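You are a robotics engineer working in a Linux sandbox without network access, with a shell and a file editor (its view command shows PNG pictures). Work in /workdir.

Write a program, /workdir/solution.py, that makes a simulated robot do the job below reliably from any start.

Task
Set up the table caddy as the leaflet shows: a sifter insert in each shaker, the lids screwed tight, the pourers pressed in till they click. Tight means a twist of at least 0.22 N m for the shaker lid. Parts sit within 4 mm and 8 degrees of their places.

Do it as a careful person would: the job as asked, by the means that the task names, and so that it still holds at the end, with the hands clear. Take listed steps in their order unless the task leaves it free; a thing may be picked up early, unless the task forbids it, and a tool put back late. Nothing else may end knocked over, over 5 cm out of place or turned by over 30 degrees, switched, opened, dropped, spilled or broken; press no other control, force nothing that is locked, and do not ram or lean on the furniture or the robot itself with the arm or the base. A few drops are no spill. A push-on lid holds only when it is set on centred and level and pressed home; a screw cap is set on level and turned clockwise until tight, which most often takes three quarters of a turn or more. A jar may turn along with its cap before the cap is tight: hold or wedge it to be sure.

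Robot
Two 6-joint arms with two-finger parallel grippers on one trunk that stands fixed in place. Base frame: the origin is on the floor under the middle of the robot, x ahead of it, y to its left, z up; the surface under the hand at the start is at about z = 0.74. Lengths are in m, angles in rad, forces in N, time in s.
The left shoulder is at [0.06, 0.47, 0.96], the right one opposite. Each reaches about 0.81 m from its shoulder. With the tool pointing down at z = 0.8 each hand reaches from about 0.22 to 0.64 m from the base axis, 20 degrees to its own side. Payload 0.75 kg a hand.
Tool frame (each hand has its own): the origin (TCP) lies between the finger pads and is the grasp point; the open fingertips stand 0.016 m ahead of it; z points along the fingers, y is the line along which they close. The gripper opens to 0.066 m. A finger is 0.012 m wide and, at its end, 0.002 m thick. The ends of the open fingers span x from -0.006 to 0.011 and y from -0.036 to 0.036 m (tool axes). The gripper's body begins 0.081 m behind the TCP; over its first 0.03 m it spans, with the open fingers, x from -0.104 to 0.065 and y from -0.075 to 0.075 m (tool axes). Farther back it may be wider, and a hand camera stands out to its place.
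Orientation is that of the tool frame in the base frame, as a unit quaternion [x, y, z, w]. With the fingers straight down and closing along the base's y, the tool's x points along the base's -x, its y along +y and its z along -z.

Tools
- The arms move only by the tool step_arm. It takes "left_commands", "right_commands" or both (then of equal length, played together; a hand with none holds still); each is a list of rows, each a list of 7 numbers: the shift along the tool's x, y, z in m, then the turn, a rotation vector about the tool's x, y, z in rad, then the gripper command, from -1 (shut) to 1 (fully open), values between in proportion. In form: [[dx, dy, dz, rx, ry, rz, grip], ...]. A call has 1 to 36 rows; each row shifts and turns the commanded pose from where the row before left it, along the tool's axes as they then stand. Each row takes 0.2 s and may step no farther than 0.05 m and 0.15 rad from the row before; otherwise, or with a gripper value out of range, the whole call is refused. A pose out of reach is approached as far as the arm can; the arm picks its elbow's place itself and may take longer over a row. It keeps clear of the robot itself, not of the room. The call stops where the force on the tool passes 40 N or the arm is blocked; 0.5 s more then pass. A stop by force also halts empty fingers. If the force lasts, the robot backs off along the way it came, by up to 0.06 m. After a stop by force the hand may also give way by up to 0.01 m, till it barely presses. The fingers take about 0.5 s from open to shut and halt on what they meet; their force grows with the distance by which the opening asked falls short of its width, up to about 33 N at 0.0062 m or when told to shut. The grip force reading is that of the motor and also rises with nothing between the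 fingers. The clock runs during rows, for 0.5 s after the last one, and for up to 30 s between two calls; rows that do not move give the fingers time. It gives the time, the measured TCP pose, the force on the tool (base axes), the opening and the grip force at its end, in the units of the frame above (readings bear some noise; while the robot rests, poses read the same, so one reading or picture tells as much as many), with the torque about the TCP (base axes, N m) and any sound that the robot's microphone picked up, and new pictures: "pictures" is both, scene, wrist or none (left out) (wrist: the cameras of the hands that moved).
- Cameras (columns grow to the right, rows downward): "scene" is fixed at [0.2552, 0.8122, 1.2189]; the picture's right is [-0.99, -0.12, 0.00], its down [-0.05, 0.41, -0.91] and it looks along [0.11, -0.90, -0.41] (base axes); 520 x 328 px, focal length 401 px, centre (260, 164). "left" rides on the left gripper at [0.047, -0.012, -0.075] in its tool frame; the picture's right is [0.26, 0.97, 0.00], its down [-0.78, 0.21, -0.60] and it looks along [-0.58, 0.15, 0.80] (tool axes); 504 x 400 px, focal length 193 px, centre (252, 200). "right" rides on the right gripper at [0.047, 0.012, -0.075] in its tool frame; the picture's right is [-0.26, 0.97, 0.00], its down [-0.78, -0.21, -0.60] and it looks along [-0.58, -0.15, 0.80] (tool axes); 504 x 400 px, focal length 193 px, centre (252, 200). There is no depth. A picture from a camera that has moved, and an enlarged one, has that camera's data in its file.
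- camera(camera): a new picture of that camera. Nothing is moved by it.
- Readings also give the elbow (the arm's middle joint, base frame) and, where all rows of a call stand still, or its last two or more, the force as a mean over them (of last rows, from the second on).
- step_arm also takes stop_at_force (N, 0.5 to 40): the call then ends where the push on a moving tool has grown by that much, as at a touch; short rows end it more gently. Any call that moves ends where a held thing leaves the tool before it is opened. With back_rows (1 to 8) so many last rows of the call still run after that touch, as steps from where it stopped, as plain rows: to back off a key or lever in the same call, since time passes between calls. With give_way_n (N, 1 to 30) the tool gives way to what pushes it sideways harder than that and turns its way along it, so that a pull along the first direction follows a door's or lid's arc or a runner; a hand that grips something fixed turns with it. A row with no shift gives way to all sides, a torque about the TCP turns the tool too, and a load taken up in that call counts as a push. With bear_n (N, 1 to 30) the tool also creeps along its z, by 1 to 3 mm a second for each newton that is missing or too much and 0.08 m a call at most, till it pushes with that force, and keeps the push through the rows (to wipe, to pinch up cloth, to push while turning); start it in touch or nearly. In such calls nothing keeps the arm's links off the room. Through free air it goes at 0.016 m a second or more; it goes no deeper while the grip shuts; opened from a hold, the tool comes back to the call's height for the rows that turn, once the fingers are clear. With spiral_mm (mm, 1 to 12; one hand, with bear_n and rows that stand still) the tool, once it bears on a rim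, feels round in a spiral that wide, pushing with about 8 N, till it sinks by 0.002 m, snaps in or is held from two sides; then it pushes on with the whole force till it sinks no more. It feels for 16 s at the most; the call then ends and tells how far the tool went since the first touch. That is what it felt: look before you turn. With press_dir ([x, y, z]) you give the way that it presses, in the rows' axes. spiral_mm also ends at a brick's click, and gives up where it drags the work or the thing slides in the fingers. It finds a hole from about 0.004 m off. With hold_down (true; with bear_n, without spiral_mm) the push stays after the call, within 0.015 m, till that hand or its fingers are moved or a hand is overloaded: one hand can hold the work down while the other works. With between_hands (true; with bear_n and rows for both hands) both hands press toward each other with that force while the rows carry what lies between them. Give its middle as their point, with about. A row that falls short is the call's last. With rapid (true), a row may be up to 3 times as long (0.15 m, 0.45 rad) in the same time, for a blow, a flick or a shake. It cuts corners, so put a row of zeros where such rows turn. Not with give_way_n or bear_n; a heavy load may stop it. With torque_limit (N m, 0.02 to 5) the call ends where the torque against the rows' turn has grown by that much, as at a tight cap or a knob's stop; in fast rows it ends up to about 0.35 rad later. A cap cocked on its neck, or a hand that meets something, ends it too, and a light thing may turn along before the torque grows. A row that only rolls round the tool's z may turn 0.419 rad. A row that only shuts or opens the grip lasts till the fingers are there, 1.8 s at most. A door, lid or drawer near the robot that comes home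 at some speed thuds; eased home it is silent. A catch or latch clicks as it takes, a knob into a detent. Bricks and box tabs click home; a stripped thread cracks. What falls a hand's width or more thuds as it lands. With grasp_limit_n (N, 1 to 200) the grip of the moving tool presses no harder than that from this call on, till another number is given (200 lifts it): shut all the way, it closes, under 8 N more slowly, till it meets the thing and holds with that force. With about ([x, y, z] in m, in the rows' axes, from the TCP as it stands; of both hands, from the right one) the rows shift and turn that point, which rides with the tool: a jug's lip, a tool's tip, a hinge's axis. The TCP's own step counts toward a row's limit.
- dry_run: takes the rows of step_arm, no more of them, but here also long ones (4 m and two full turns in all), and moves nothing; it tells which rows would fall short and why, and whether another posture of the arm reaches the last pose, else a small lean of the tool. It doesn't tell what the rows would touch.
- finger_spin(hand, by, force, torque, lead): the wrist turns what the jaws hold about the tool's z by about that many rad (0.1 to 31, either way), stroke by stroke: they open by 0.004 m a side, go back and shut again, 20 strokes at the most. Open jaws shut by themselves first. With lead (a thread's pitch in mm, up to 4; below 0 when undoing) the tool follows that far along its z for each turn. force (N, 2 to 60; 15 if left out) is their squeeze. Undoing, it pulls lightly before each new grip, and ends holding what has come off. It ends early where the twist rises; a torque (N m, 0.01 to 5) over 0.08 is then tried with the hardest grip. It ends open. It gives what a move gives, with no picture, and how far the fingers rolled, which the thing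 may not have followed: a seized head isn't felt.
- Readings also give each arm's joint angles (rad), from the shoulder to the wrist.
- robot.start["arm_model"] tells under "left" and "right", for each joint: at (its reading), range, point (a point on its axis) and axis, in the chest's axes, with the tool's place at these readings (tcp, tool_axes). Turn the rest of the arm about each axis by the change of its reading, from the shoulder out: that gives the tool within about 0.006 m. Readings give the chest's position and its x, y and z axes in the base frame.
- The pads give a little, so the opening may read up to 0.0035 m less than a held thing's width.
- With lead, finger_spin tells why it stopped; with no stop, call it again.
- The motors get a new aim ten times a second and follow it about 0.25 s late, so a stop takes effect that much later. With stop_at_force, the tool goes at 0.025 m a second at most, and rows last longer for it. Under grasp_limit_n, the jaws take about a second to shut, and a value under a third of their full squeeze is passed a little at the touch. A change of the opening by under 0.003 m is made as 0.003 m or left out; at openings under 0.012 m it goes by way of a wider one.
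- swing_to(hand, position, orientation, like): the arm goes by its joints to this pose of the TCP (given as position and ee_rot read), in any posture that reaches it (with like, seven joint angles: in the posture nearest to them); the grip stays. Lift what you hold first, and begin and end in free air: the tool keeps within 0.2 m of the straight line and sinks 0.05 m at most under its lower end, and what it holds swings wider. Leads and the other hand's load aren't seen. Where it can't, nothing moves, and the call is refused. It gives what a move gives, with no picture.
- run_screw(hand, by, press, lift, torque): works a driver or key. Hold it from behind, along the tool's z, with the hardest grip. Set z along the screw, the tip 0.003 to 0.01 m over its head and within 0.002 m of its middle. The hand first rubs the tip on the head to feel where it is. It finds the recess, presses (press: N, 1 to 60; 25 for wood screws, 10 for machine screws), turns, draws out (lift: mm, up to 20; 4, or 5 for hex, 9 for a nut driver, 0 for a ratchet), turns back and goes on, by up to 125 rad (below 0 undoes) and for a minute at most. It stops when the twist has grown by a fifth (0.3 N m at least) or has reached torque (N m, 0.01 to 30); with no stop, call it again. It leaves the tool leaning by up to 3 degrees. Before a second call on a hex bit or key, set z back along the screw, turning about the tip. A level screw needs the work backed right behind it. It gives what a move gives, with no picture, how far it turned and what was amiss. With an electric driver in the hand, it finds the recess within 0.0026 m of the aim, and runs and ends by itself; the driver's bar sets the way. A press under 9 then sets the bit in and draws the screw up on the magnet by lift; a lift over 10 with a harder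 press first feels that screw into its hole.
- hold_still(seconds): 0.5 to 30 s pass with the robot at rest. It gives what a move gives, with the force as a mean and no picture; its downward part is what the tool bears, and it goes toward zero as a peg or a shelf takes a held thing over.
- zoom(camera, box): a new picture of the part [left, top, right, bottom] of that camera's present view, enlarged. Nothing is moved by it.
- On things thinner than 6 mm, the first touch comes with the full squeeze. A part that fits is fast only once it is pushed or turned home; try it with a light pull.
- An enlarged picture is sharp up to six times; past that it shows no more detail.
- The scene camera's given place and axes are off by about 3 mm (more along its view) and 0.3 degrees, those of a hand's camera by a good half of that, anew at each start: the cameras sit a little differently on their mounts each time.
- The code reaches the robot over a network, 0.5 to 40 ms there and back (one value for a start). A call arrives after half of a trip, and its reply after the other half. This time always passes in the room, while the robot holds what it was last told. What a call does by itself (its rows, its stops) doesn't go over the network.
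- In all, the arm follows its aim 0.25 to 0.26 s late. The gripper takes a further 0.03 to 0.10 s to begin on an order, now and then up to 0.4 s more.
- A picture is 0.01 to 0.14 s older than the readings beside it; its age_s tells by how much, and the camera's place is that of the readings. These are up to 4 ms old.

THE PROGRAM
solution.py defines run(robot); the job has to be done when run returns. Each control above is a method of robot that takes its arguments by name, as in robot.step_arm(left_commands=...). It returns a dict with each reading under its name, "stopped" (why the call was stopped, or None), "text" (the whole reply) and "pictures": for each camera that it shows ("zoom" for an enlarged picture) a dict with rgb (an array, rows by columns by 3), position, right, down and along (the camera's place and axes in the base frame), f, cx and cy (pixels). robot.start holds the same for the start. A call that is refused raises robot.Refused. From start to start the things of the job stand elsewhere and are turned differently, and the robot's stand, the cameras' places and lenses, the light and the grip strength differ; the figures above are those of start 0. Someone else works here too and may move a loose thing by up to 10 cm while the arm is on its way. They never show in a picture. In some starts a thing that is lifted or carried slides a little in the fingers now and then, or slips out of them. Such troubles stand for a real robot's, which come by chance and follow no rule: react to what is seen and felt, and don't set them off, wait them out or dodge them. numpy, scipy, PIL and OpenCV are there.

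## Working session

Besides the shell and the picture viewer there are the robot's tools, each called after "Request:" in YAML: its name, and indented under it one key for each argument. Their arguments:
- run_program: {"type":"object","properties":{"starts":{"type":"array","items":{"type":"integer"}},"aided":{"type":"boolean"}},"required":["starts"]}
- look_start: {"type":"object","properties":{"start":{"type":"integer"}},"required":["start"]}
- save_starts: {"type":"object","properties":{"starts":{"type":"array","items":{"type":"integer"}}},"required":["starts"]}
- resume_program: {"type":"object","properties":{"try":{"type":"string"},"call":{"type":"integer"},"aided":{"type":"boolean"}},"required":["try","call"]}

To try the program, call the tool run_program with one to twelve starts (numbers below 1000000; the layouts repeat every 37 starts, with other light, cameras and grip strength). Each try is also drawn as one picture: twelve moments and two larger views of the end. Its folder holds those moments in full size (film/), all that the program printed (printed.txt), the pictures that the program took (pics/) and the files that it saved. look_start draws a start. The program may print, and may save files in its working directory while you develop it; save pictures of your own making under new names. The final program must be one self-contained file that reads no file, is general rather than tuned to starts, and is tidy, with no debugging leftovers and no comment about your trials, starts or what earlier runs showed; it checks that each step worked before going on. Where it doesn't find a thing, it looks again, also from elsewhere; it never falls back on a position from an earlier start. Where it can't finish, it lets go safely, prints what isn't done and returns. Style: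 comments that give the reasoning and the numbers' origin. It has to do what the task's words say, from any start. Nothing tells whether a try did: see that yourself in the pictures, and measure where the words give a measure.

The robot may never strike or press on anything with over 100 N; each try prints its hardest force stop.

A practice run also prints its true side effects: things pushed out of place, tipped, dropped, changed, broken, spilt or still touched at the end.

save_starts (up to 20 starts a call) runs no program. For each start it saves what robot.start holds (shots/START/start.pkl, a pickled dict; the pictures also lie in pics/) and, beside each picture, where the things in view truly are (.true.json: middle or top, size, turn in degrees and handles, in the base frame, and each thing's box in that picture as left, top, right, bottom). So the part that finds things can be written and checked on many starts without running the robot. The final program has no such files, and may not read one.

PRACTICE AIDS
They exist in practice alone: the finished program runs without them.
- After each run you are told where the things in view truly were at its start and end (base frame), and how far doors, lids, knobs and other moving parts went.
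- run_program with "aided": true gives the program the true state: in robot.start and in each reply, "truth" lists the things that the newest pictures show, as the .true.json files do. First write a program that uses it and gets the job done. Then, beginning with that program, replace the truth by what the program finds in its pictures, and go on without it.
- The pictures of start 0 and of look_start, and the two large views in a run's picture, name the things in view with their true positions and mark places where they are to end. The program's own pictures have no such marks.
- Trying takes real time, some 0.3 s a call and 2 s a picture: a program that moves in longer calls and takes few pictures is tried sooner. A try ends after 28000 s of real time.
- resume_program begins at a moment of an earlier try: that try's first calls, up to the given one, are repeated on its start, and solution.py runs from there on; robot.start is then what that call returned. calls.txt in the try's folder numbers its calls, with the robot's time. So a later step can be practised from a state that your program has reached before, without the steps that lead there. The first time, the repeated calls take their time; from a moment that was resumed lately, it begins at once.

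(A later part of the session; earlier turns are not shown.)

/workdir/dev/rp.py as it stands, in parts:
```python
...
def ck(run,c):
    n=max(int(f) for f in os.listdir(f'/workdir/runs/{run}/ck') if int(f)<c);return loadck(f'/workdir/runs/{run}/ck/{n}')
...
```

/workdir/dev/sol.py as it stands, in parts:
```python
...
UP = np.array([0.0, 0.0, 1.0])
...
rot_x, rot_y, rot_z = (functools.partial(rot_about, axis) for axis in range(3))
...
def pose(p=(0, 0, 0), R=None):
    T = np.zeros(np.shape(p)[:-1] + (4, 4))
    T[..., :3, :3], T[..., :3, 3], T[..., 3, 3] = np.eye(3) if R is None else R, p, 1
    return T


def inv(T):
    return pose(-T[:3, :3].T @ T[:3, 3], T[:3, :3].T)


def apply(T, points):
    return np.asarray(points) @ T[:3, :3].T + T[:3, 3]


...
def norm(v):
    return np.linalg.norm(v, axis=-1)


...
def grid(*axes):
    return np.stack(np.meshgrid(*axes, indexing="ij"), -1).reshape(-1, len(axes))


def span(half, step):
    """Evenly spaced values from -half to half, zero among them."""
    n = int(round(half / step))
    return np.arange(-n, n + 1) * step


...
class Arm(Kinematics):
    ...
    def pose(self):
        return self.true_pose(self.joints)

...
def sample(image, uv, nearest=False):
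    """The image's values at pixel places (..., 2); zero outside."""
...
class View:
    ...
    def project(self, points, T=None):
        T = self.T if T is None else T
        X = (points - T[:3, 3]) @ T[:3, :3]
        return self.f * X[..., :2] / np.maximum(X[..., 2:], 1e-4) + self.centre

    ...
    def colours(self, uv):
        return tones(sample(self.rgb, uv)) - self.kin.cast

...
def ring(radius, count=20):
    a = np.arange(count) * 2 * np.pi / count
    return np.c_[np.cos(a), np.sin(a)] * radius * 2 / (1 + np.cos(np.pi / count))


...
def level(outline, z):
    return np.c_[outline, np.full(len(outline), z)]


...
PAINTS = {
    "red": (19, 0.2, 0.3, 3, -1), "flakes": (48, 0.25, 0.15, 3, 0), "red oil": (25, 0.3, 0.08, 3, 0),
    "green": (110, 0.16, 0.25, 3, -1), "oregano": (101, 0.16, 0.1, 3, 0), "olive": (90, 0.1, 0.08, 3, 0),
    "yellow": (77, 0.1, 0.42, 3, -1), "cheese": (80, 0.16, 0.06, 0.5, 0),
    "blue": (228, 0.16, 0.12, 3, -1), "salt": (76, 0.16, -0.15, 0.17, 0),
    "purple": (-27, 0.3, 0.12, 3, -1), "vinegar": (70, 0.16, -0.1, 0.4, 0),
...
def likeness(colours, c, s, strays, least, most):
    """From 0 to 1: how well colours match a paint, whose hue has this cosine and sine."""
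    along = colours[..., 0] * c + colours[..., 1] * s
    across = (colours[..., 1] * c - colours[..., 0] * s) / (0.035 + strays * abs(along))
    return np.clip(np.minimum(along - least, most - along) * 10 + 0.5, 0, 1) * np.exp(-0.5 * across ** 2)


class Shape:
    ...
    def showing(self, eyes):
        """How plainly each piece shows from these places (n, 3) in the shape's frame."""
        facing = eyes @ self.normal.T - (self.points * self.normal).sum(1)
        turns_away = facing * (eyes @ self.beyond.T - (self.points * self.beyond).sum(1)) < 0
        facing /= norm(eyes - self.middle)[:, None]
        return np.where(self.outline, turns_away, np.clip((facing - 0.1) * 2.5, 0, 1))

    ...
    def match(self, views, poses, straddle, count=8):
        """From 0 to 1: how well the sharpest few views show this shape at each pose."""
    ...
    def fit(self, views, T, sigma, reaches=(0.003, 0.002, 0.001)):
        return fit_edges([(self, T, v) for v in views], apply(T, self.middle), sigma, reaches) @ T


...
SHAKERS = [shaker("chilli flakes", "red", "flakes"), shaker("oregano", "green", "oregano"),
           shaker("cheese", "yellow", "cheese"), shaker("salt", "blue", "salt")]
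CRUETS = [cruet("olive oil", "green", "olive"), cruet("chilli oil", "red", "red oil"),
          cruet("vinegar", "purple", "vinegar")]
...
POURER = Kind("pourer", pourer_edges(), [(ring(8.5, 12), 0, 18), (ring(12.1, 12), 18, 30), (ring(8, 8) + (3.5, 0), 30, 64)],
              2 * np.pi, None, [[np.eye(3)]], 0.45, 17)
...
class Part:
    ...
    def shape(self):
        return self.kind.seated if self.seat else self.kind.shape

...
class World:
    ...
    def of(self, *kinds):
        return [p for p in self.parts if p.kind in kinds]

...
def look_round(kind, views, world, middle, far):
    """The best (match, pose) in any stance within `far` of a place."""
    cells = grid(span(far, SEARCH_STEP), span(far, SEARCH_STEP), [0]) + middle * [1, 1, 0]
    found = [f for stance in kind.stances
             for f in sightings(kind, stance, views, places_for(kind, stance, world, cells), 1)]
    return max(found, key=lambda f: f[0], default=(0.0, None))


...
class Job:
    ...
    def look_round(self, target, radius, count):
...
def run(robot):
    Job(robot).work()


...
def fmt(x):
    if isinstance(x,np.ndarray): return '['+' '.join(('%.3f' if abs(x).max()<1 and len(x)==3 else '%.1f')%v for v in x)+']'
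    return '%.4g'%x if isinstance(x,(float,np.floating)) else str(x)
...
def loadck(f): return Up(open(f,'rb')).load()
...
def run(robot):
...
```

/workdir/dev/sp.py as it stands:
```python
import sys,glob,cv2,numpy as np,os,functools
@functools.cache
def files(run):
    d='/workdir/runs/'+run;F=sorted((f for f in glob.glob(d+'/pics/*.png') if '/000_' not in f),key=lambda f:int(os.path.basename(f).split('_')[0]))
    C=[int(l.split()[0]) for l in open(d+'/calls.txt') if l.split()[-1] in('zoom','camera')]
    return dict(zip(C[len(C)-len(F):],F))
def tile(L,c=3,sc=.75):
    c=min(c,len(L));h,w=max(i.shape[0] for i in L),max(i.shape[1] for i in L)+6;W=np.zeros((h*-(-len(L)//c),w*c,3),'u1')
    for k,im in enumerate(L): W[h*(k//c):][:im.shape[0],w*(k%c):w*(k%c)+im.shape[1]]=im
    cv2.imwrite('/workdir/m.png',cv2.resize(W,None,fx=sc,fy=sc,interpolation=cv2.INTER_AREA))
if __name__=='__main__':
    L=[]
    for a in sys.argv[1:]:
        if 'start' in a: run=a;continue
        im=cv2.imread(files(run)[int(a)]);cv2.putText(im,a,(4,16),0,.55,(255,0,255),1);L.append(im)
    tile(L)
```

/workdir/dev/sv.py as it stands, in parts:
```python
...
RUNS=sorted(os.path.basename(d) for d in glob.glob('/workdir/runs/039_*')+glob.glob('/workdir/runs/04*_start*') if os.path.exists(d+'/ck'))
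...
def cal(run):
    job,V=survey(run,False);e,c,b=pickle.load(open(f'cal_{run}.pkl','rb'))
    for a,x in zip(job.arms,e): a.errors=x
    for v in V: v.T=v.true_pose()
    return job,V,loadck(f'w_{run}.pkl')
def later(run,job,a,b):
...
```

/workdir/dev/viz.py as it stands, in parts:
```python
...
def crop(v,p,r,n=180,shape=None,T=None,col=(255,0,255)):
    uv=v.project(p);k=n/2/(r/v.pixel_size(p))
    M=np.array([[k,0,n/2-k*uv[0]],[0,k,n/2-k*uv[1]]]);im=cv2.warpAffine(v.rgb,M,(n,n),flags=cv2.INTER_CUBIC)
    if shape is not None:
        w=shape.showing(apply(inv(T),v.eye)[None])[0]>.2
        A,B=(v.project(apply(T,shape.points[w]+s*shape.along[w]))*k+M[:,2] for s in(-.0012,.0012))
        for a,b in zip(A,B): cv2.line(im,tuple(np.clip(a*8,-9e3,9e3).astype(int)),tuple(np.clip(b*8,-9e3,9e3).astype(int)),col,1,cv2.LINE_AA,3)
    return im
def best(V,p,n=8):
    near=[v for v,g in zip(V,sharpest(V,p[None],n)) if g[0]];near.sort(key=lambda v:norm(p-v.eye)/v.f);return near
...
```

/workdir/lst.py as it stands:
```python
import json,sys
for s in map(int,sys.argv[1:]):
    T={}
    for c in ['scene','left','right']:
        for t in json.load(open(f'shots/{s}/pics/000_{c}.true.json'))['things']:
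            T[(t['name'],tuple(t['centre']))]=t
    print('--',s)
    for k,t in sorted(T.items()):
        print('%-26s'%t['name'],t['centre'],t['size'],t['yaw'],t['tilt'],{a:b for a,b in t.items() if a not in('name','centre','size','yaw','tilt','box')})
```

View /workdir/m.png

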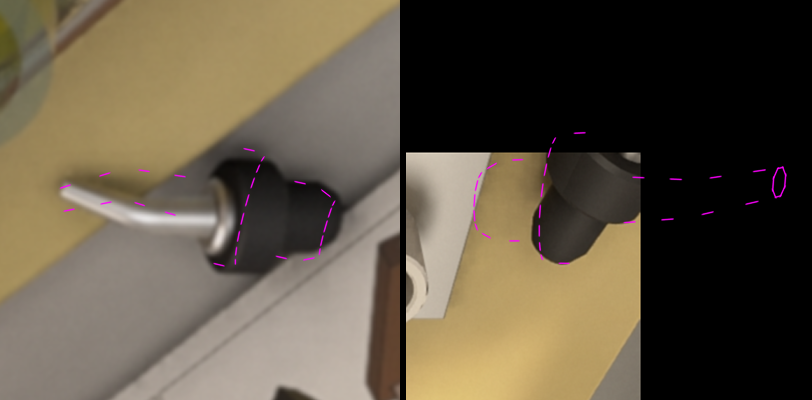

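```bash
cd /workdir/dev; export OMP_NUM_THREADS=1 OPENBLAS_NUM_THREADS=1; cat > t45.py <<'E'
from sv import *
S=POURER.shape;L=[]
hull=np.vstack([level(ring(5.8,12),0),level(ring(8.1,12),5.6),level(ring(12.5,12),18),level(ring(12.5,12),27.5),level(ring(2.5,8)+(8.2,0),63.7),level(ring(3.5,8),47.7)])/1e3
def find(run,a,b,near,z):
    job=ck(run,a);V=later(run,job,a,b);p=np.r_[near,z+.012];V=best(V,p,6)
    Rs=np.array([rot_z(h)@rot_y(t)@rot_z(r) for h in np.arange(24)*np.pi/12 for t in np.pi/2+span(.4,.13) for r in np.arange(8)*np.pi/4])
    P=np.vstack([pose(np.c_[near+xy-(Rs@[0,0,.033])[:,:2],z-(Rs[:,2]@hull.T).min(1)],Rs) for xy in grid(span(.006,.002),span(.006,.002))])
    m=S.match(V,P,.002);T=S.fit(V,P[m.argmax()],[.003,.003,.002,.1,.1,.1]);print(run,m.max(),S.match(V,T[None],.002),fmt(apply(T,UP*.033)),'up in part',T[2,:3].round(2),'low',apply(T,hull)[:,2].min().round(4))
    for v in V[:4]: L.append(crop(v,apply(T,UP*.03),.045,280,S,T)[...,::-1])
find('042_start144',1329,1700,np.array([.627,-.439]),.74)
find('042_start146',1278,1490,np.array([.326,-.268]),.754)
tile(L,4,1)
E
python3 t45.py
```

```text
042_start144 0.5958245930479715 [0.571] [0.624 -0.442 0.756] up in part [-0.99 -0.07 -0.11] low 0.7421
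042_start146 0.5864468118834308 [0.601] [0.330 -0.266 0.767] up in part [-1.   -0.08  0.05] low 0.7533
```

View /workdir/m.png

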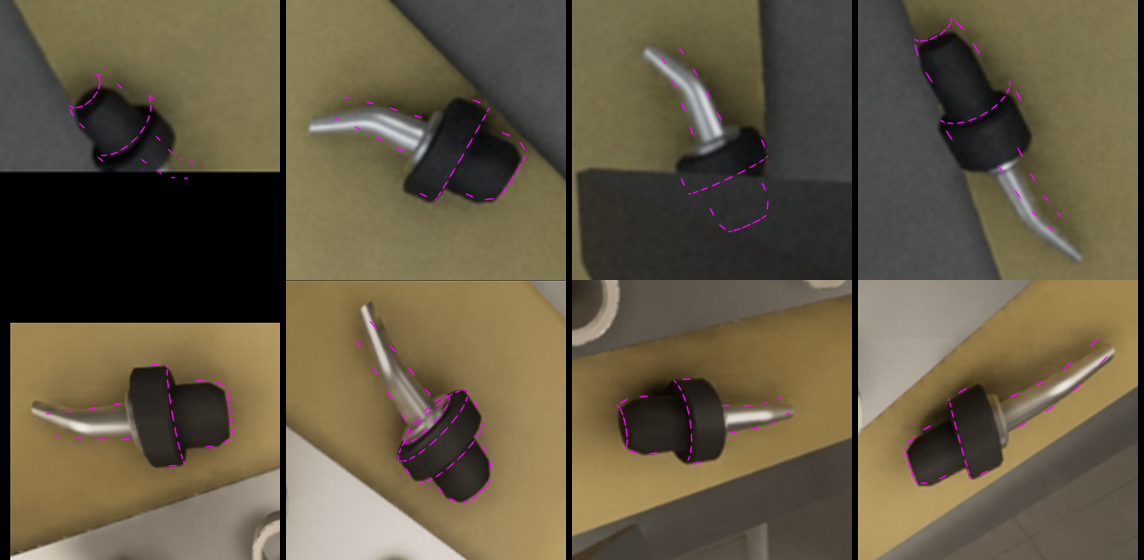

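```bash
cd /workdir/dev; export OMP_NUM_THREADS=1 OPENBLAS_NUM_THREADS=1; cat > t46.py <<'E'
from sv import *
L=[cv2.imread(files('042_start146')[c]) for c in (1048,1051,1065)]
L=[cv2.resize(i,(378,300)) for i in L]
job,V,W=cal('042_start138');job0=ck('042_start138',325)
import subprocess;print(subprocess.run('cd ..;python3 lst.py 27|grep -i "oreg\|olive"',shell=True,capture_output=True,text=True).stdout)
for p in W.of(SHAKERS[1],CRUETS[0]): print(p.kind.name,fmt(p.middle),p.match,p.pose[2,2])
print(open('../runs/042_start138/log.txt').read()[:0]);tile(L,3,1)
E
python3 t46.py; grep -n "faint\|found\|oregano\|REFOUND" ../runs/042_start138/log.txt | head -20 | cut -c1-140
```

```text
olive oil cruet            [0.485, -0.598, 0.768] [0.045, 0.045, 0.122] 179.0 90 {'foot_top_z': [0.736, 0.8]}
oregano shaker             [0.595, 0.121, 0.793] [0.045, 0.045, 0.078] -90.0 0 {'foot_top_z': [0.754, 0.832]}

oregano [0.494 -0.607 0.769] 0.41877326075472154 -4.695140602190771e-07

37:164 104 faint olive oil 0.5702 [0.617 0.127 0.777]
42:175 145 found 19 ['olive oil']
105:296 291 LEG oregano right 13.65 0.0566 0.032 -1.8 [0.494 -0.607 0.769] None [0.417 -0.071 0.782]
107:300 297 confirm oregano 0.5172 [-1.0 0.2 0.3 0.0 0.0 0.2]
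108:303 299 confirm oregano 0.5019 [-0.2 0.0 0.8 0.0 -0.0 0.1]
114:320 323 confirm oregano 0.3597 [0.4 0.8 0.9 0.0 -0.0 -0.4]
116:320 323 LEG oregano left 4.903 0.038 0.071 0.75 [0.396 -0.034 0.783] oregano [0.492 -0.034 0.762]
119:324 334 confirm oregano 0.5497 [-0.4 1.3 -2.4 0.0 0.0 3.1]
120:327 336 confirm oregano 0.5373 [-0.5 -2.1 -2.3 -0.0 -0.0 -1.6]
123:331 341 TROUBLE the fingers missed the oregano
125:335 345 LEG oregano left 5.646 0.038 0.071 -0.75 [0.395 -0.035 0.779] oregano [0.492 -0.034 0.762]
127:338 352 confirm oregano 0.208 [-6.4 -4.6 0.3 0.0 -0.0 1.4]
128:338 352 TROUBLE the oregano has moved
168:529 520 faint oregano 0.9038 [0.606 0.126 0.795]
173:539 544 faint olive oil 0.7988 [0.388 -0.059 0.777]
178:550 566 faint oregano 0.534 [0.627 0.127 0.776]
183:560 590 found 20 []
184:560 590 REFOUND oregano [0.605 0.126 0.794] [0.211 0.162 0.015] 1
186:560 590 LEG oregano left 1.572 0.045 0.044 -0.6 [0.605 0.126 0.794] oregano [0.492 -0.034 0.762]
188:564 603 confirm oregano 0.09021 [-4.1 5.5 0.3 -0.0 -0.0 2.9]/workdir/dev/t46.py:5: SyntaxWarning: invalid escape sequence '\|'
  import subprocess;print(subprocess.run('cd ..;python3 lst.py 27|grep -i "oreg\|olive"',shell=True,capture_output=True,text=True).stdout)
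```

View /workdir/m.png

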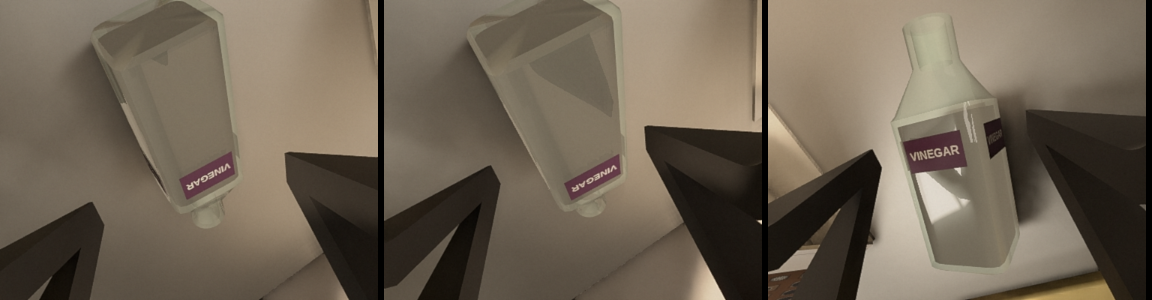

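```bash
cd /workdir/dev; export OMP_NUM_THREADS=1 OPENBLAS_NUM_THREADS=1; cat > t47.py <<'E'
from sv import *
import collections
D=collections.defaultdict(list)
for f in sorted(glob.glob('w_0*.pkl')):
    for p in loadck(f).parts: D[p.kind.name,bool(p.pose[2,2]>.99)].append(p.match)
for k in sorted(D): a=np.sort(D[k]);print(k,len(a),a[:4].round(2),np.median(a).round(2),KN[k[0]].sure)
L=[]
for run in ('042_start138','042_start135','042_start139'):
    job,V,W=cal(run)
    for kind,p in ([(SHAKERS[1],np.array([.606,.126,.794]))] if '138' in run else [(SHAKERS[1],W.of(SHAKERS[1])[0].middle)]):
        m,T=look_round(kind,V,W,p,.007);print(run,m)
        for v in best(V,p,8)[:6]: L.append(crop(v,p,.055,200,None,T)[...,::-1])
tile(L,6,1)
E
python3 t47.py
```

```text
('card', True) 36 [0.59 0.6  0.6  0.6 ] 0.66 0.3
('cheese', False) 6 [0.61 0.68 0.71 0.74] 0.73 0.4
('cheese', True) 30 [0.41 0.51 0.55 0.56] 0.65 0.4
('chilli flakes', True) 36 [0.46 0.49 0.51 0.53] 0.61 0.4
('chilli oil', False) 9 [0.38 0.55 0.56 0.59] 0.61 0.4
('chilli oil', True) 27 [0.55 0.56 0.61 0.62] 0.65 0.4
('insert', False) 11 [0.66 0.69 0.7  0.7 ] 0.74 0.55
('insert', True) 133 [0.73 0.83 0.86 0.87] 1.02 0.55
('lid', False) 27 [0.71 0.71 0.72 0.73] 0.76 0.65
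('lid', True) 117 [0.79 0.8  0.8  0.8 ] 0.86 0.65
('olive oil', False) 4 [0.37 0.53 0.53 0.56] 0.53 0.4
('olive oil', True) 30 [0.5  0.51 0.52 0.53] 0.63 0.4
('oregano', False) 1 [0.42] 0.42 0.4
('oregano', True) 35 [0.46 0.46 0.47 0.5 ] 0.57 0.4
('pourer', True) 108 [0.58 0.59 0.61 0.61] 0.68 0.45
('salt', False) 4 [0.49 0.63 0.64 0.67] 0.63 0.4
('salt', True) 32 [0.42 0.42 0.46 0.46] 0.51 0.4
('toothpicks', False) 6 [0.48 0.5  0.52 0.61] 0.56 0.45
('toothpicks', True) 30 [0.46 0.52 0.59 0.59] 0.63 0.45
('vinegar', False) 7 [0.47 0.47 0.5  0.52] 0.52 0.4
('vinegar', True) 29 [0.49 0.52 0.54 0.55] 0.62 0.4
042_start138 0.38241646212426045
042_start135 0.5325285609736575
042_start139 0.5047073251031104
```

View /workdir/m.png

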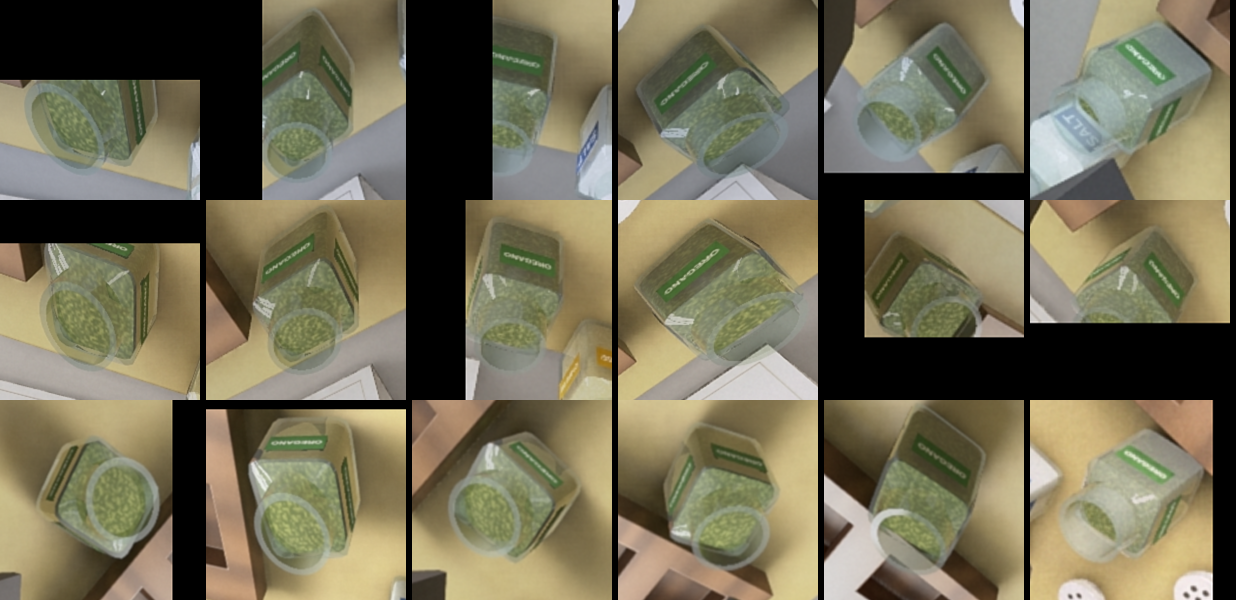

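```bash
cd /workdir; cat runs/042_*/log.txt | awk '$3=="confirm"{k=$4; m=($5+0>0)?$5:$6; print k, m}' | sort -k1,1 -k2,2g | awk '{a[$1]=a[$1]" "sprintf("%d",$2*100); n[$1]++} END{for(k in a){split(a[k],x," "); s=""; for(i=1;i<=14;i++) s=s" "x[i]; print k, n[k], s, "| med", x[int(n[k]/2)]}}'; awk '$1>=195 && $1<=260' runs/042_start139/log.txt | grep -v " way \| ck " | cut -c1-140 | head -24
```

```text
insert 123  19 50 52 57 58 58 59 59 60 60 60 61 61 62 | med 74
olive 57  24 24 25 26 27 30 30 36 38 41 46 47 47 47 | med 58
lid 100  66 70 71 73 74 74 75 76 77 78 78 79 79 79 | med 85
cheese 52  2 21 25 36 38 48 49 52 54 58 59 59 60 60 | med 66
vinegar 56  25 42 46 48 48 48 49 49 50 50 50 50 51 51 | med 61
card 24  65 65 66 66 66 66 67 68 68 69 70 71 71 71 | med 71
salt 36  42 49 54 54 54 56 57 57 57 58 59 59 60 60 | med 62
oregano 61  2 4 4 4 4 4 5 6 6 6 6 7 7 7 | med 9
chilli 61  12 32 44 45 46 51 53 53 55 56 58 58 59 59 | med 64
toothpicks 51  28 29 29 30 32 33 36 36 38 39 40 42 42 43 | med 49
pourer 149  4 5 9 11 12 12 12 12 13 13 14 14 14 15 | med 58
195 161 caddy 0.3578 [-0.3 0.2 0.5 -0.2 -0.1 -0.3]
195 161 caddy wide 0.4578 [-0.3 0.2 0.5 -0.2 -0.1 -0.3]
197 163 SEATED chilli flakes chilli flakes 0.7241 [-0.6 -0.0 1.2 1.6 -0.8 0.6]
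197 163 LEG oregano right 2.406 0.038 0.071 0.45 [0.535 0.001 0.795] oregano [0.485 -0.084 0.762]
201 173 confirm oregano 0.04559 [-6.4 7.5 -0.0 -0.0 -0.0 -6.3]
204 175 confirm oregano 0.0705 [0.1 -0.4 -0.1 -0.0 0.0 4.1]
206 177 at [1.5 -0.3 0.9 -0.3 0.4 0.2]
208 180 grip 0 0.038 [-0.3 -0.7 -1.6 -0.0 0.1 0.2]
208 180 TROUBLE the fingers missed the oregano
212 184 LEG oregano right 3.591 0.038 0.071 -0.45 [0.535 0.001 0.795] oregano [0.485 -0.084 0.762]
215 191 confirm oregano 0.09456 [-6.6 6.6 0.8 -0.0 0.0 1.5]
218 193 confirm oregano 0.1086 [-7.5 4.9 0.7 0.0 0.0 3.6]
220 195 at [0.1 -0.3 0.7 0.2 -0.2 0.1]
222 197 grip 0 0.038 [1.2 0.1 -3.5 -0.1 0.1 0.2]
222 197 TROUBLE the fingers missed the oregano
226 201 LEG cheese left 4.08 0.045 0.044 0.3 [0.594 0.296 0.794] None [0.392 0.025 0.754]
230 213 confirm cheese 0.525 [-0.4 0.5 -1.1 -0.0 0.0 0.1]
233 215 confirm cheese 0.5416 [-0.0 0.2 0.0 -0.0 0.0 -0.0]
235 217 at [-0.9 -0.7 0.1 0.0 0.0 -0.3]
237 220 grip 0.0444 0.045 [2.2 -0.0 0.1 -0.1 -0.1 0.2]
242 228 held 0.5054 [-0.3 -1.0 -0.4 0.8 -0.1 0.0] 0.0444
244 230 down [1.0 0.5 0.7 -0.1 -0.2 -0.2]
250 235 confirm cheese 0.6324 [-1.2 1.7 -0.5 0.0 0.0 -1.4]
250 235 LEG cheese right 0.04 0.045 0.044 0.3 [0.391 0.028 0.792] cheese [0.484 -0.154 0.762]
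```

```bash
cd /workdir; awk '$1>=1900' runs/042_start138/log.txt | grep -v " way \| ck \| dip\| up " | cut -c1-140 | head -60; grep "LEG pourer" runs/042_start138/log.txt | cut -c1-140
```

```text
1901 2278 grip 0.0155 0.0242 [1.2 0.0 0.7 0.3 -0.1 0.2]
1907 2287 held 0.4247 [-0.4 0.2 2.3 1.5 0.9 1.0] 0.0232
1909 2288 caddy 0.5152 [0.8 -1.1 0.3 -0.2 0.1 -0.8]
1914 2294  in [-0.1 -0.8 -6.3] [17.3, 20.3, -2.3]
1915 2296  wiggle [-0.7 -0.7 -6.9]
1916 2297  in [-1.1 -2.0 -14.7] [-8.0, -11.2, 2.1]
1920 2300 LEG pourer left 2.887 0.0242 0.024 0.6 [0.568 0.036 0.902] olive oil [0.568 0.036 0.866]
1924 2310 confirm pourer 0.6452 [-1.4 0.9 0.6 -0.0 -0.0 0.7]
1927 2312 confirm pourer 0.5885 [-3.3 9.4 0.6 0.0 0.0 7.4]
1929 2314 at [0.9 1.2 -0.9 -0.1 0.0 -0.1]
1931 2316 grip 0 0.0242 [1.0 1.0 -0.9 0.0 -0.0 0.2]
1931 2316 TROUBLE the fingers missed the pourer
1935 2320 LEG pourer left 11.6 0.0242 0.024 0.75 [0.563 0.046 0.903] olive oil [0.568 0.036 0.866]
1938 2322 confirm pourer 0.4865 [6.0 4.1 0.7 0.0 0.0 3.6]
1941 2324 confirm pourer 0.4841 [-1.9 3.2 1.1 0.0 0.0 3.4]
1943 2327 at [0.4 3.5 -1.8 -0.6 -0.2 -0.1]
1945 2329 grip 0 0.0242 [3.4 0.7 0.6 0.1 -0.6 0.5]
1945 2329 TROUBLE the fingers missed the pourer
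2117 2467 faint oregano 0.6963 [0.552 0.150 0.777]
2127 2490 found 19 ['oregano']
1821 2197 LEG pourer right 2.725 0.0242 0.024 0.6 [0.435 -0.419 0.789] chilli oil [0.567 -0.034 0.866]
1857 2236 LEG pourer right 1.863 0.0242 0.024 0.45 [0.436 -0.279 0.790] vinegar [0.566 -0.104 0.866]
1891 2268 LEG pourer right 10.91 0.0242 0.024 0.75 [0.436 -0.349 0.790] olive oil [0.567 0.037 0.866]
1920 2300 LEG pourer left 2.887 0.0242 0.024 0.6 [0.568 0.036 0.902] olive oil [0.568 0.036 0.866]
1935 2320 LEG pourer left 11.6 0.0242 0.024 0.75 [0.563 0.046 0.903] olive oil [0.568 0.036 0.866]
```

```bash
cd /workdir; cat runs/042_start138/printed.txt | tail -3; grep "REFOUND\|LEG oregano\|found" runs/042_start138/log.txt | cut -c1-130; python3 dev/sp.py 042_start138 1907 1924 1927 1938 1941 042_start135 1510
```

```text
Not done: oregano, insert of the oregano, lid of the oregano, pourer of the olive oil.
t 2496 cpu 112 13 troubles
175 145 found 19 ['olive oil']
296 291 LEG oregano right 13.65 0.0566 0.032 -1.8 [0.494 -0.607 0.769] None [0.417 -0.071 0.782]
320 323 LEG oregano left 4.903 0.038 0.071 0.75 [0.396 -0.034 0.783] oregano [0.492 -0.034 0.762]
335 345 LEG oregano left 5.646 0.038 0.071 -0.75 [0.395 -0.035 0.779] oregano [0.492 -0.034 0.762]
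560 590 found 20 []
560 590 REFOUND oregano [0.605 0.126 0.794] [0.211 0.162 0.015] 1
560 590 LEG oregano left 1.572 0.045 0.044 -0.6 [0.605 0.126 0.794] oregano [0.492 -0.034 0.762]
757 781 found 19 ['oregano']
935 938 found 19 ['oregano']
1083 1122 REFOUND insert [0.492 0.095 0.761] [-0.035 -0.027 -0.001] 1
1490 1773 REFOUND toothpicks [0.412 -0.001 0.771] [-0.070 0.056 -0.124] -1.711e-06
2127 2490 found 19 ['oregano']
```

View /workdir/m.png

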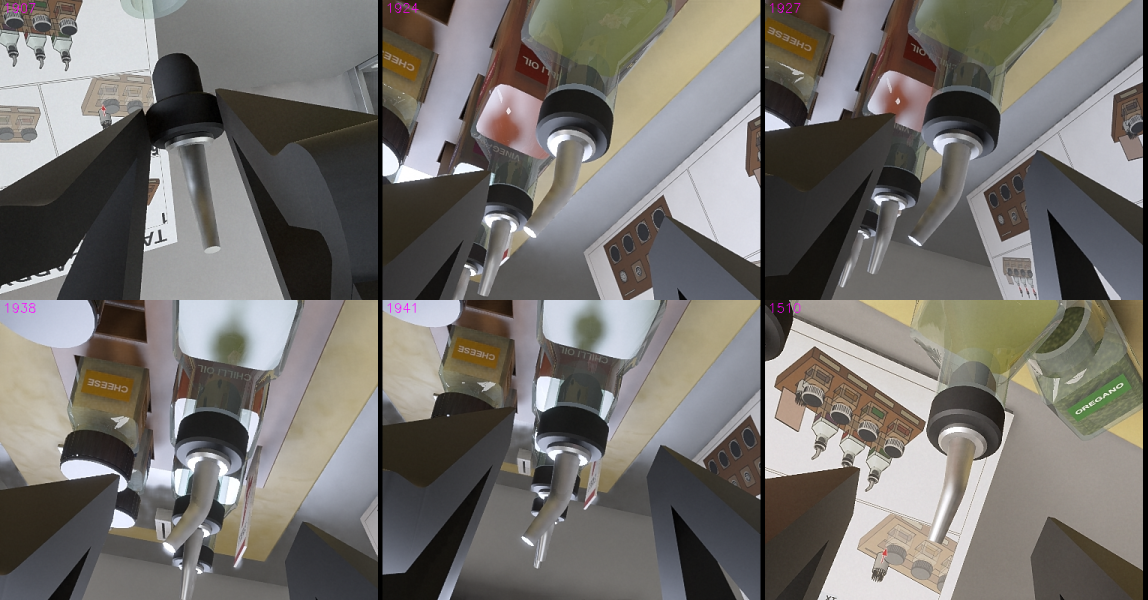

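```bash
cd /workdir/dev; export OMP_NUM_THREADS=1 OPENBLAS_NUM_THREADS=1; cat > t48.py <<'E'
from sv import *
def parts_report(V,kind,T):
    S=kind.shape;V=best(V,apply(T,kind.middle),8);out={}
    for paint in dict.fromkeys(S.paints):
        rows=[]
        for v in V:
            w=S.showing(apply(inv(T),v.eye)[None])[0]*S.weight*(S.paints==paint);a=v.project(apply(T,S.points-.002*S.outward));b=v.project(apply(T,S.points+.002*S.outward))
            w=w*sample(v.free,a,True)*sample(v.free,b,True);i,o=v.colours(a),v.colours(b);st=i-o
            con=np.hypot(st[:,0],st[:,1])+np.where(S.tone,S.tone*st[:,2],abs(st[:,2]))
            rows.append(np.c_[w,likeness(i,*S.looks),np.clip(con*4-.15,0,1),i[:,:2]])
        r=np.vstack(rows);r=r[r[:,0]>0]
        if len(r): c=np.median(r[:,3:],0);out[str(paint)]='w%.2f like %.2f con %.2f hue %.0f sat %.2f'%(r[:,0].sum(),*np.average(r[:,1:3],0,r[:,0]),np.degrees(np.arctan2(c[1],c[0])),norm(c))
    return out
for run in RUNS[-12:]+RUNS[:3]:
    if not os.path.exists(f'w_{run}.pkl'): continue
    job,V,W=cal(run);k=SHAKERS[1]
    T=look_round(k,V,W,np.array([.606,.126,.794]),.007)[1] if '138' in run else W.of(k)[0].pose
    print(run[-3:],'%.2f'%k.shape.match(best(V,T[:3,3]),T[None],.002)[0],job.arms[0].cast[:2].round(2),parts_report(V,k,T))
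E
python3 t48.py | cut -c1-220
```

```text
135 0.53 [0.05 0.04] {'green': 'w1.36 like 0.63 con 0.98 hue 118 sat 0.66', 'oregano': 'w1.44 like 0.72 con 0.84 hue 102 sat 0.23', 'glass': 'w0.48 like 0.52 con 0.61 hue 115 sat 0.13'}
136 0.55 [0.02 0.04] {'green': 'w1.26 like 0.71 con 0.99 hue 118 sat 0.60', 'oregano': 'w1.42 like 0.71 con 0.82 hue 104 sat 0.24', 'glass': 'w0.47 like 0.58 con 0.62 hue 106 sat 0.16'}
137 0.65 [0.08 0.08] {'green': 'w1.34 like 0.83 con 0.97 hue 103 sat 0.58', 'oregano': 'w1.50 like 0.76 con 0.84 hue 98 sat 0.28', 'glass': 'w0.49 like 0.64 con 0.67 hue 104 sat 0.19'}
138 0.37 [-0.   -0.03] {'green': 'w1.59 like 0.48 con 0.98 hue 124 sat 0.60', 'oregano': 'w1.50 like 0.52 con 0.80 hue 114 sat 0.19', 'glass': 'w0.53 like 0.29 con 0.56 hue 177 sat 0.08'}
139 0.51 [0.03 0.03] {'green': 'w1.21 like 0.64 con 0.95 hue 118 sat 0.50', 'oregano': 'w1.49 like 0.61 con 0.81 hue 108 sat 0.23', 'glass': 'w0.55 like 0.57 con 0.79 hue 115 sat 0.11'}
140 0.62 [0.04 0.08] {'green': 'w1.26 like 0.91 con 0.94 hue 111 sat 0.73', 'oregano': 'w1.36 like 0.80 con 0.70 hue 96 sat 0.26', 'glass': 'w0.44 like 0.73 con 0.53 hue 114 sat 0.10'}
141 0.57 [-0.02  0.01] {'green': 'w1.11 like 0.70 con 0.97 hue 118 sat 0.64', 'oregano': 'w1.33 like 0.73 con 0.86 hue 105 sat 0.23', 'glass': 'w0.42 like 0.47 con 0.72 hue 117 sat 0.16'}
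142 0.60 [ 0.   -0.01] {'green': 'w1.51 like 0.77 con 0.99 hue 117 sat 0.61', 'oregano': 'w1.65 like 0.72 con 0.81 hue 102 sat 0.25', 'glass': 'w0.55 like 0.55 con 0.77 hue 108 sat 0.18'}
143 0.59 [0.05 0.05] {'green': 'w1.15 like 0.81 con 0.96 hue 108 sat 0.50', 'oregano': 'w1.49 like 0.74 con 0.83 hue 100 sat 0.26', 'glass': 'w0.51 like 0.51 con 0.68 hue 112 sat 0.18'}
144 0.55 [-0.02  0.01] {'green': 'w1.59 like 0.73 con 0.97 hue 117 sat 0.62', 'oregano': 'w1.51 like 0.66 con 0.84 hue 101 sat 0.22', 'glass': 'w0.47 like 0.49 con 0.54 hue 161 sat 0.06'}
145 0.58 [0.08 0.1 ] {'green': 'w1.38 like 0.83 con 0.95 hue 112 sat 0.60', 'oregano': 'w1.45 like 0.73 con 0.82 hue 102 sat 0.24', 'glass': 'w0.48 like 0.53 con 0.57 hue 120 sat 0.11'}
146 0.57 [0.1 0.1] {'green': 'w1.24 like 0.72 con 0.97 hue 115 sat 0.63', 'oregano': 'w1.34 like 0.80 con 0.69 hue 100 sat 0.19', 'glass': 'w0.44 like 0.66 con 0.58 hue 110 sat 0.12'}
111 0.62 [0.07 0.03] {'green': 'w1.24 like 0.80 con 0.99 hue 115 sat 0.59', 'oregano': 'w1.43 like 0.73 con 0.85 hue 103 sat 0.25', 'glass': 'w0.46 like 0.53 con 0.71 hue 110 sat 0.17'}
112 0.49 [0.03 0.04] {'green': 'w1.28 like 0.60 con 0.95 hue 115 sat 0.48', 'oregano': 'w1.52 like 0.70 con 0.81 hue 106 sat 0.24', 'glass': 'w0.51 like 0.44 con 0.62 hue 117 sat 0.14'}
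113 0.54 [0.03 0.07] {'green': 'w1.18 like 0.69 con 0.96 hue 118 sat 0.54', 'oregano': 'w1.30 like 0.74 con 0.68 hue 101 sat 0.19', 'glass': 'w0.44 like 0.67 con 0.54 hue 127 sat 0.07'}
```

```bash
cd /workdir/dev; export OMP_NUM_THREADS=1 OPENBLAS_NUM_THREADS=1; cat > t49.py <<'E'
from sv import *
import collections
D=collections.defaultdict(list)
for run in RUNS:
    if not os.path.exists(f'w_{run}.pkl'): continue
    job,V0,W=cal(run)
    for p in W.parts:
        T=p.pose
        if '138' in run and p.kind is SHAKERS[1]: T=look_round(p.kind,V0,W,np.array([.606,.126,.794]),.007)[1]
        S=p.kind.shape if p.kind is not POURER else p.kind.seated;V=best(V0,apply(T,p.kind.middle),8);rows=[]
        for v in V:
            w=S.showing(apply(inv(T),v.eye)[None])[0]*S.weight;a=v.project(apply(T,S.points-.002*S.outward))
            rows.append(np.c_[w*sample(v.free,a,True),v.colours(a)])
        r=np.vstack(rows);P=np.tile(S.paints,len(V))
        for paint in set(P): D[str(paint),p.kind.name].append(np.float32(r[(P==paint)&(r[:,0]>0)]))
pickle.dump(dict(D),open('paintdata.pkl','wb'))
for (paint,kn),L in sorted(D.items()):
    L=[r for r in L if len(r)];h0,st,lo,hi,_=PAINTS[paint]
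    def sc(h): return np.array([np.average(likeness(r[:,1:],np.cos(np.radians(h)),np.sin(np.radians(h)),st,lo,hi),weights=r[:,0]) for r in L])
    H=np.arange(h0-30,h0+31,2);q=[np.sort(sc(h))[:max(3,len(L)//6)].mean() for h in H];hb=H[np.argmax(q)]
    print('%-9s%-14s hue %d -> %d  low %.2f -> %.2f  med %.2f -> %.2f'%(paint,kn,h0,hb,q[15],max(q),np.median(sc(h0)),np.median(sc(hb))))
E
python3 t49.py | grep -v glass
```

```text
black    insert         hue 76 -> 46  low 0.69 -> 0.84  med 0.86 -> 0.94
black    lid            hue 76 -> 72  low 0.86 -> 0.87  med 0.96 -> 0.96
black    pourer         hue 76 -> 62  low 0.77 -> 0.82  med 0.90 -> 0.91
blue     salt           hue 228 -> 230  low 0.60 -> 0.60  med 0.73 -> 0.74
cheese   cheese         hue 80 -> 86  low 0.74 -> 0.79  med 0.83 -> 0.86
flakes   chilli flakes  hue 48 -> 44  low 0.52 -> 0.53  med 0.66 -> 0.66
green    olive oil      hue 110 -> 114  low 0.60 -> 0.64  med 0.79 -> 0.79
green    oregano        hue 110 -> 118  low 0.57 -> 0.75  med 0.74 -> 0.89
lid top  lid            hue 76 -> 66  low 0.86 -> 0.88  med 0.93 -> 0.94
mirror   card           hue 70 -> 66  low 0.83 -> 0.84  med 0.89 -> 0.89
mirror   pourer         hue 70 -> 66  low 0.88 -> 0.89  med 0.95 -> 0.95
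mirror   toothpicks     hue 70 -> 74  low 0.85 -> 0.86  med 0.94 -> 0.97
olive    olive oil      hue 90 -> 94  low 0.47 -> 0.50  med 0.72 -> 0.72
oregano  oregano        hue 101 -> 107  low 0.61 -> 0.63  med 0.72 -> 0.70
paper    card           hue 65 -> 35  low 0.53 -> 0.57  med 0.65 -> 0.71
picks    toothpicks     hue 66 -> 64  low 0.31 -> 0.31  med 0.56 -> 0.56
purple   vinegar        hue -27 -> -29  low 0.62 -> 0.62  med 0.81 -> 0.81
red      card           hue 19 -> 13  low 0.63 -> 0.75  med 0.80 -> 0.91
red      chilli flakes  hue 19 -> 19  low 0.74 -> 0.74  med 0.85 -> 0.85
red      chilli oil     hue 19 -> 13  low 0.61 -> 0.70  med 0.82 -> 0.88
red oil  chilli oil     hue 25 -> 23  low 0.55 -> 0.55  med 0.71 -> 0.71
salt     salt           hue 76 -> 46  low 0.46 -> 0.47  med 0.54 -> 0.56
steel    pourer         hue 70 -> 62  low 0.81 -> 0.83  med 0.93 -> 0.93
steel    toothpicks     hue 70 -> 60  low 0.63 -> 0.64  med 0.81 -> 0.82
vinegar  vinegar        hue 70 -> 64  low 0.60 -> 0.60  med 0.73 -> 0.69
white    insert         hue 76 -> 54  low 0.78 -> 0.86  med 0.92 -> 0.94
yellow   cheese         hue 77 -> 77  low 0.64 -> 0.64  med 0.83 -> 0.83
```

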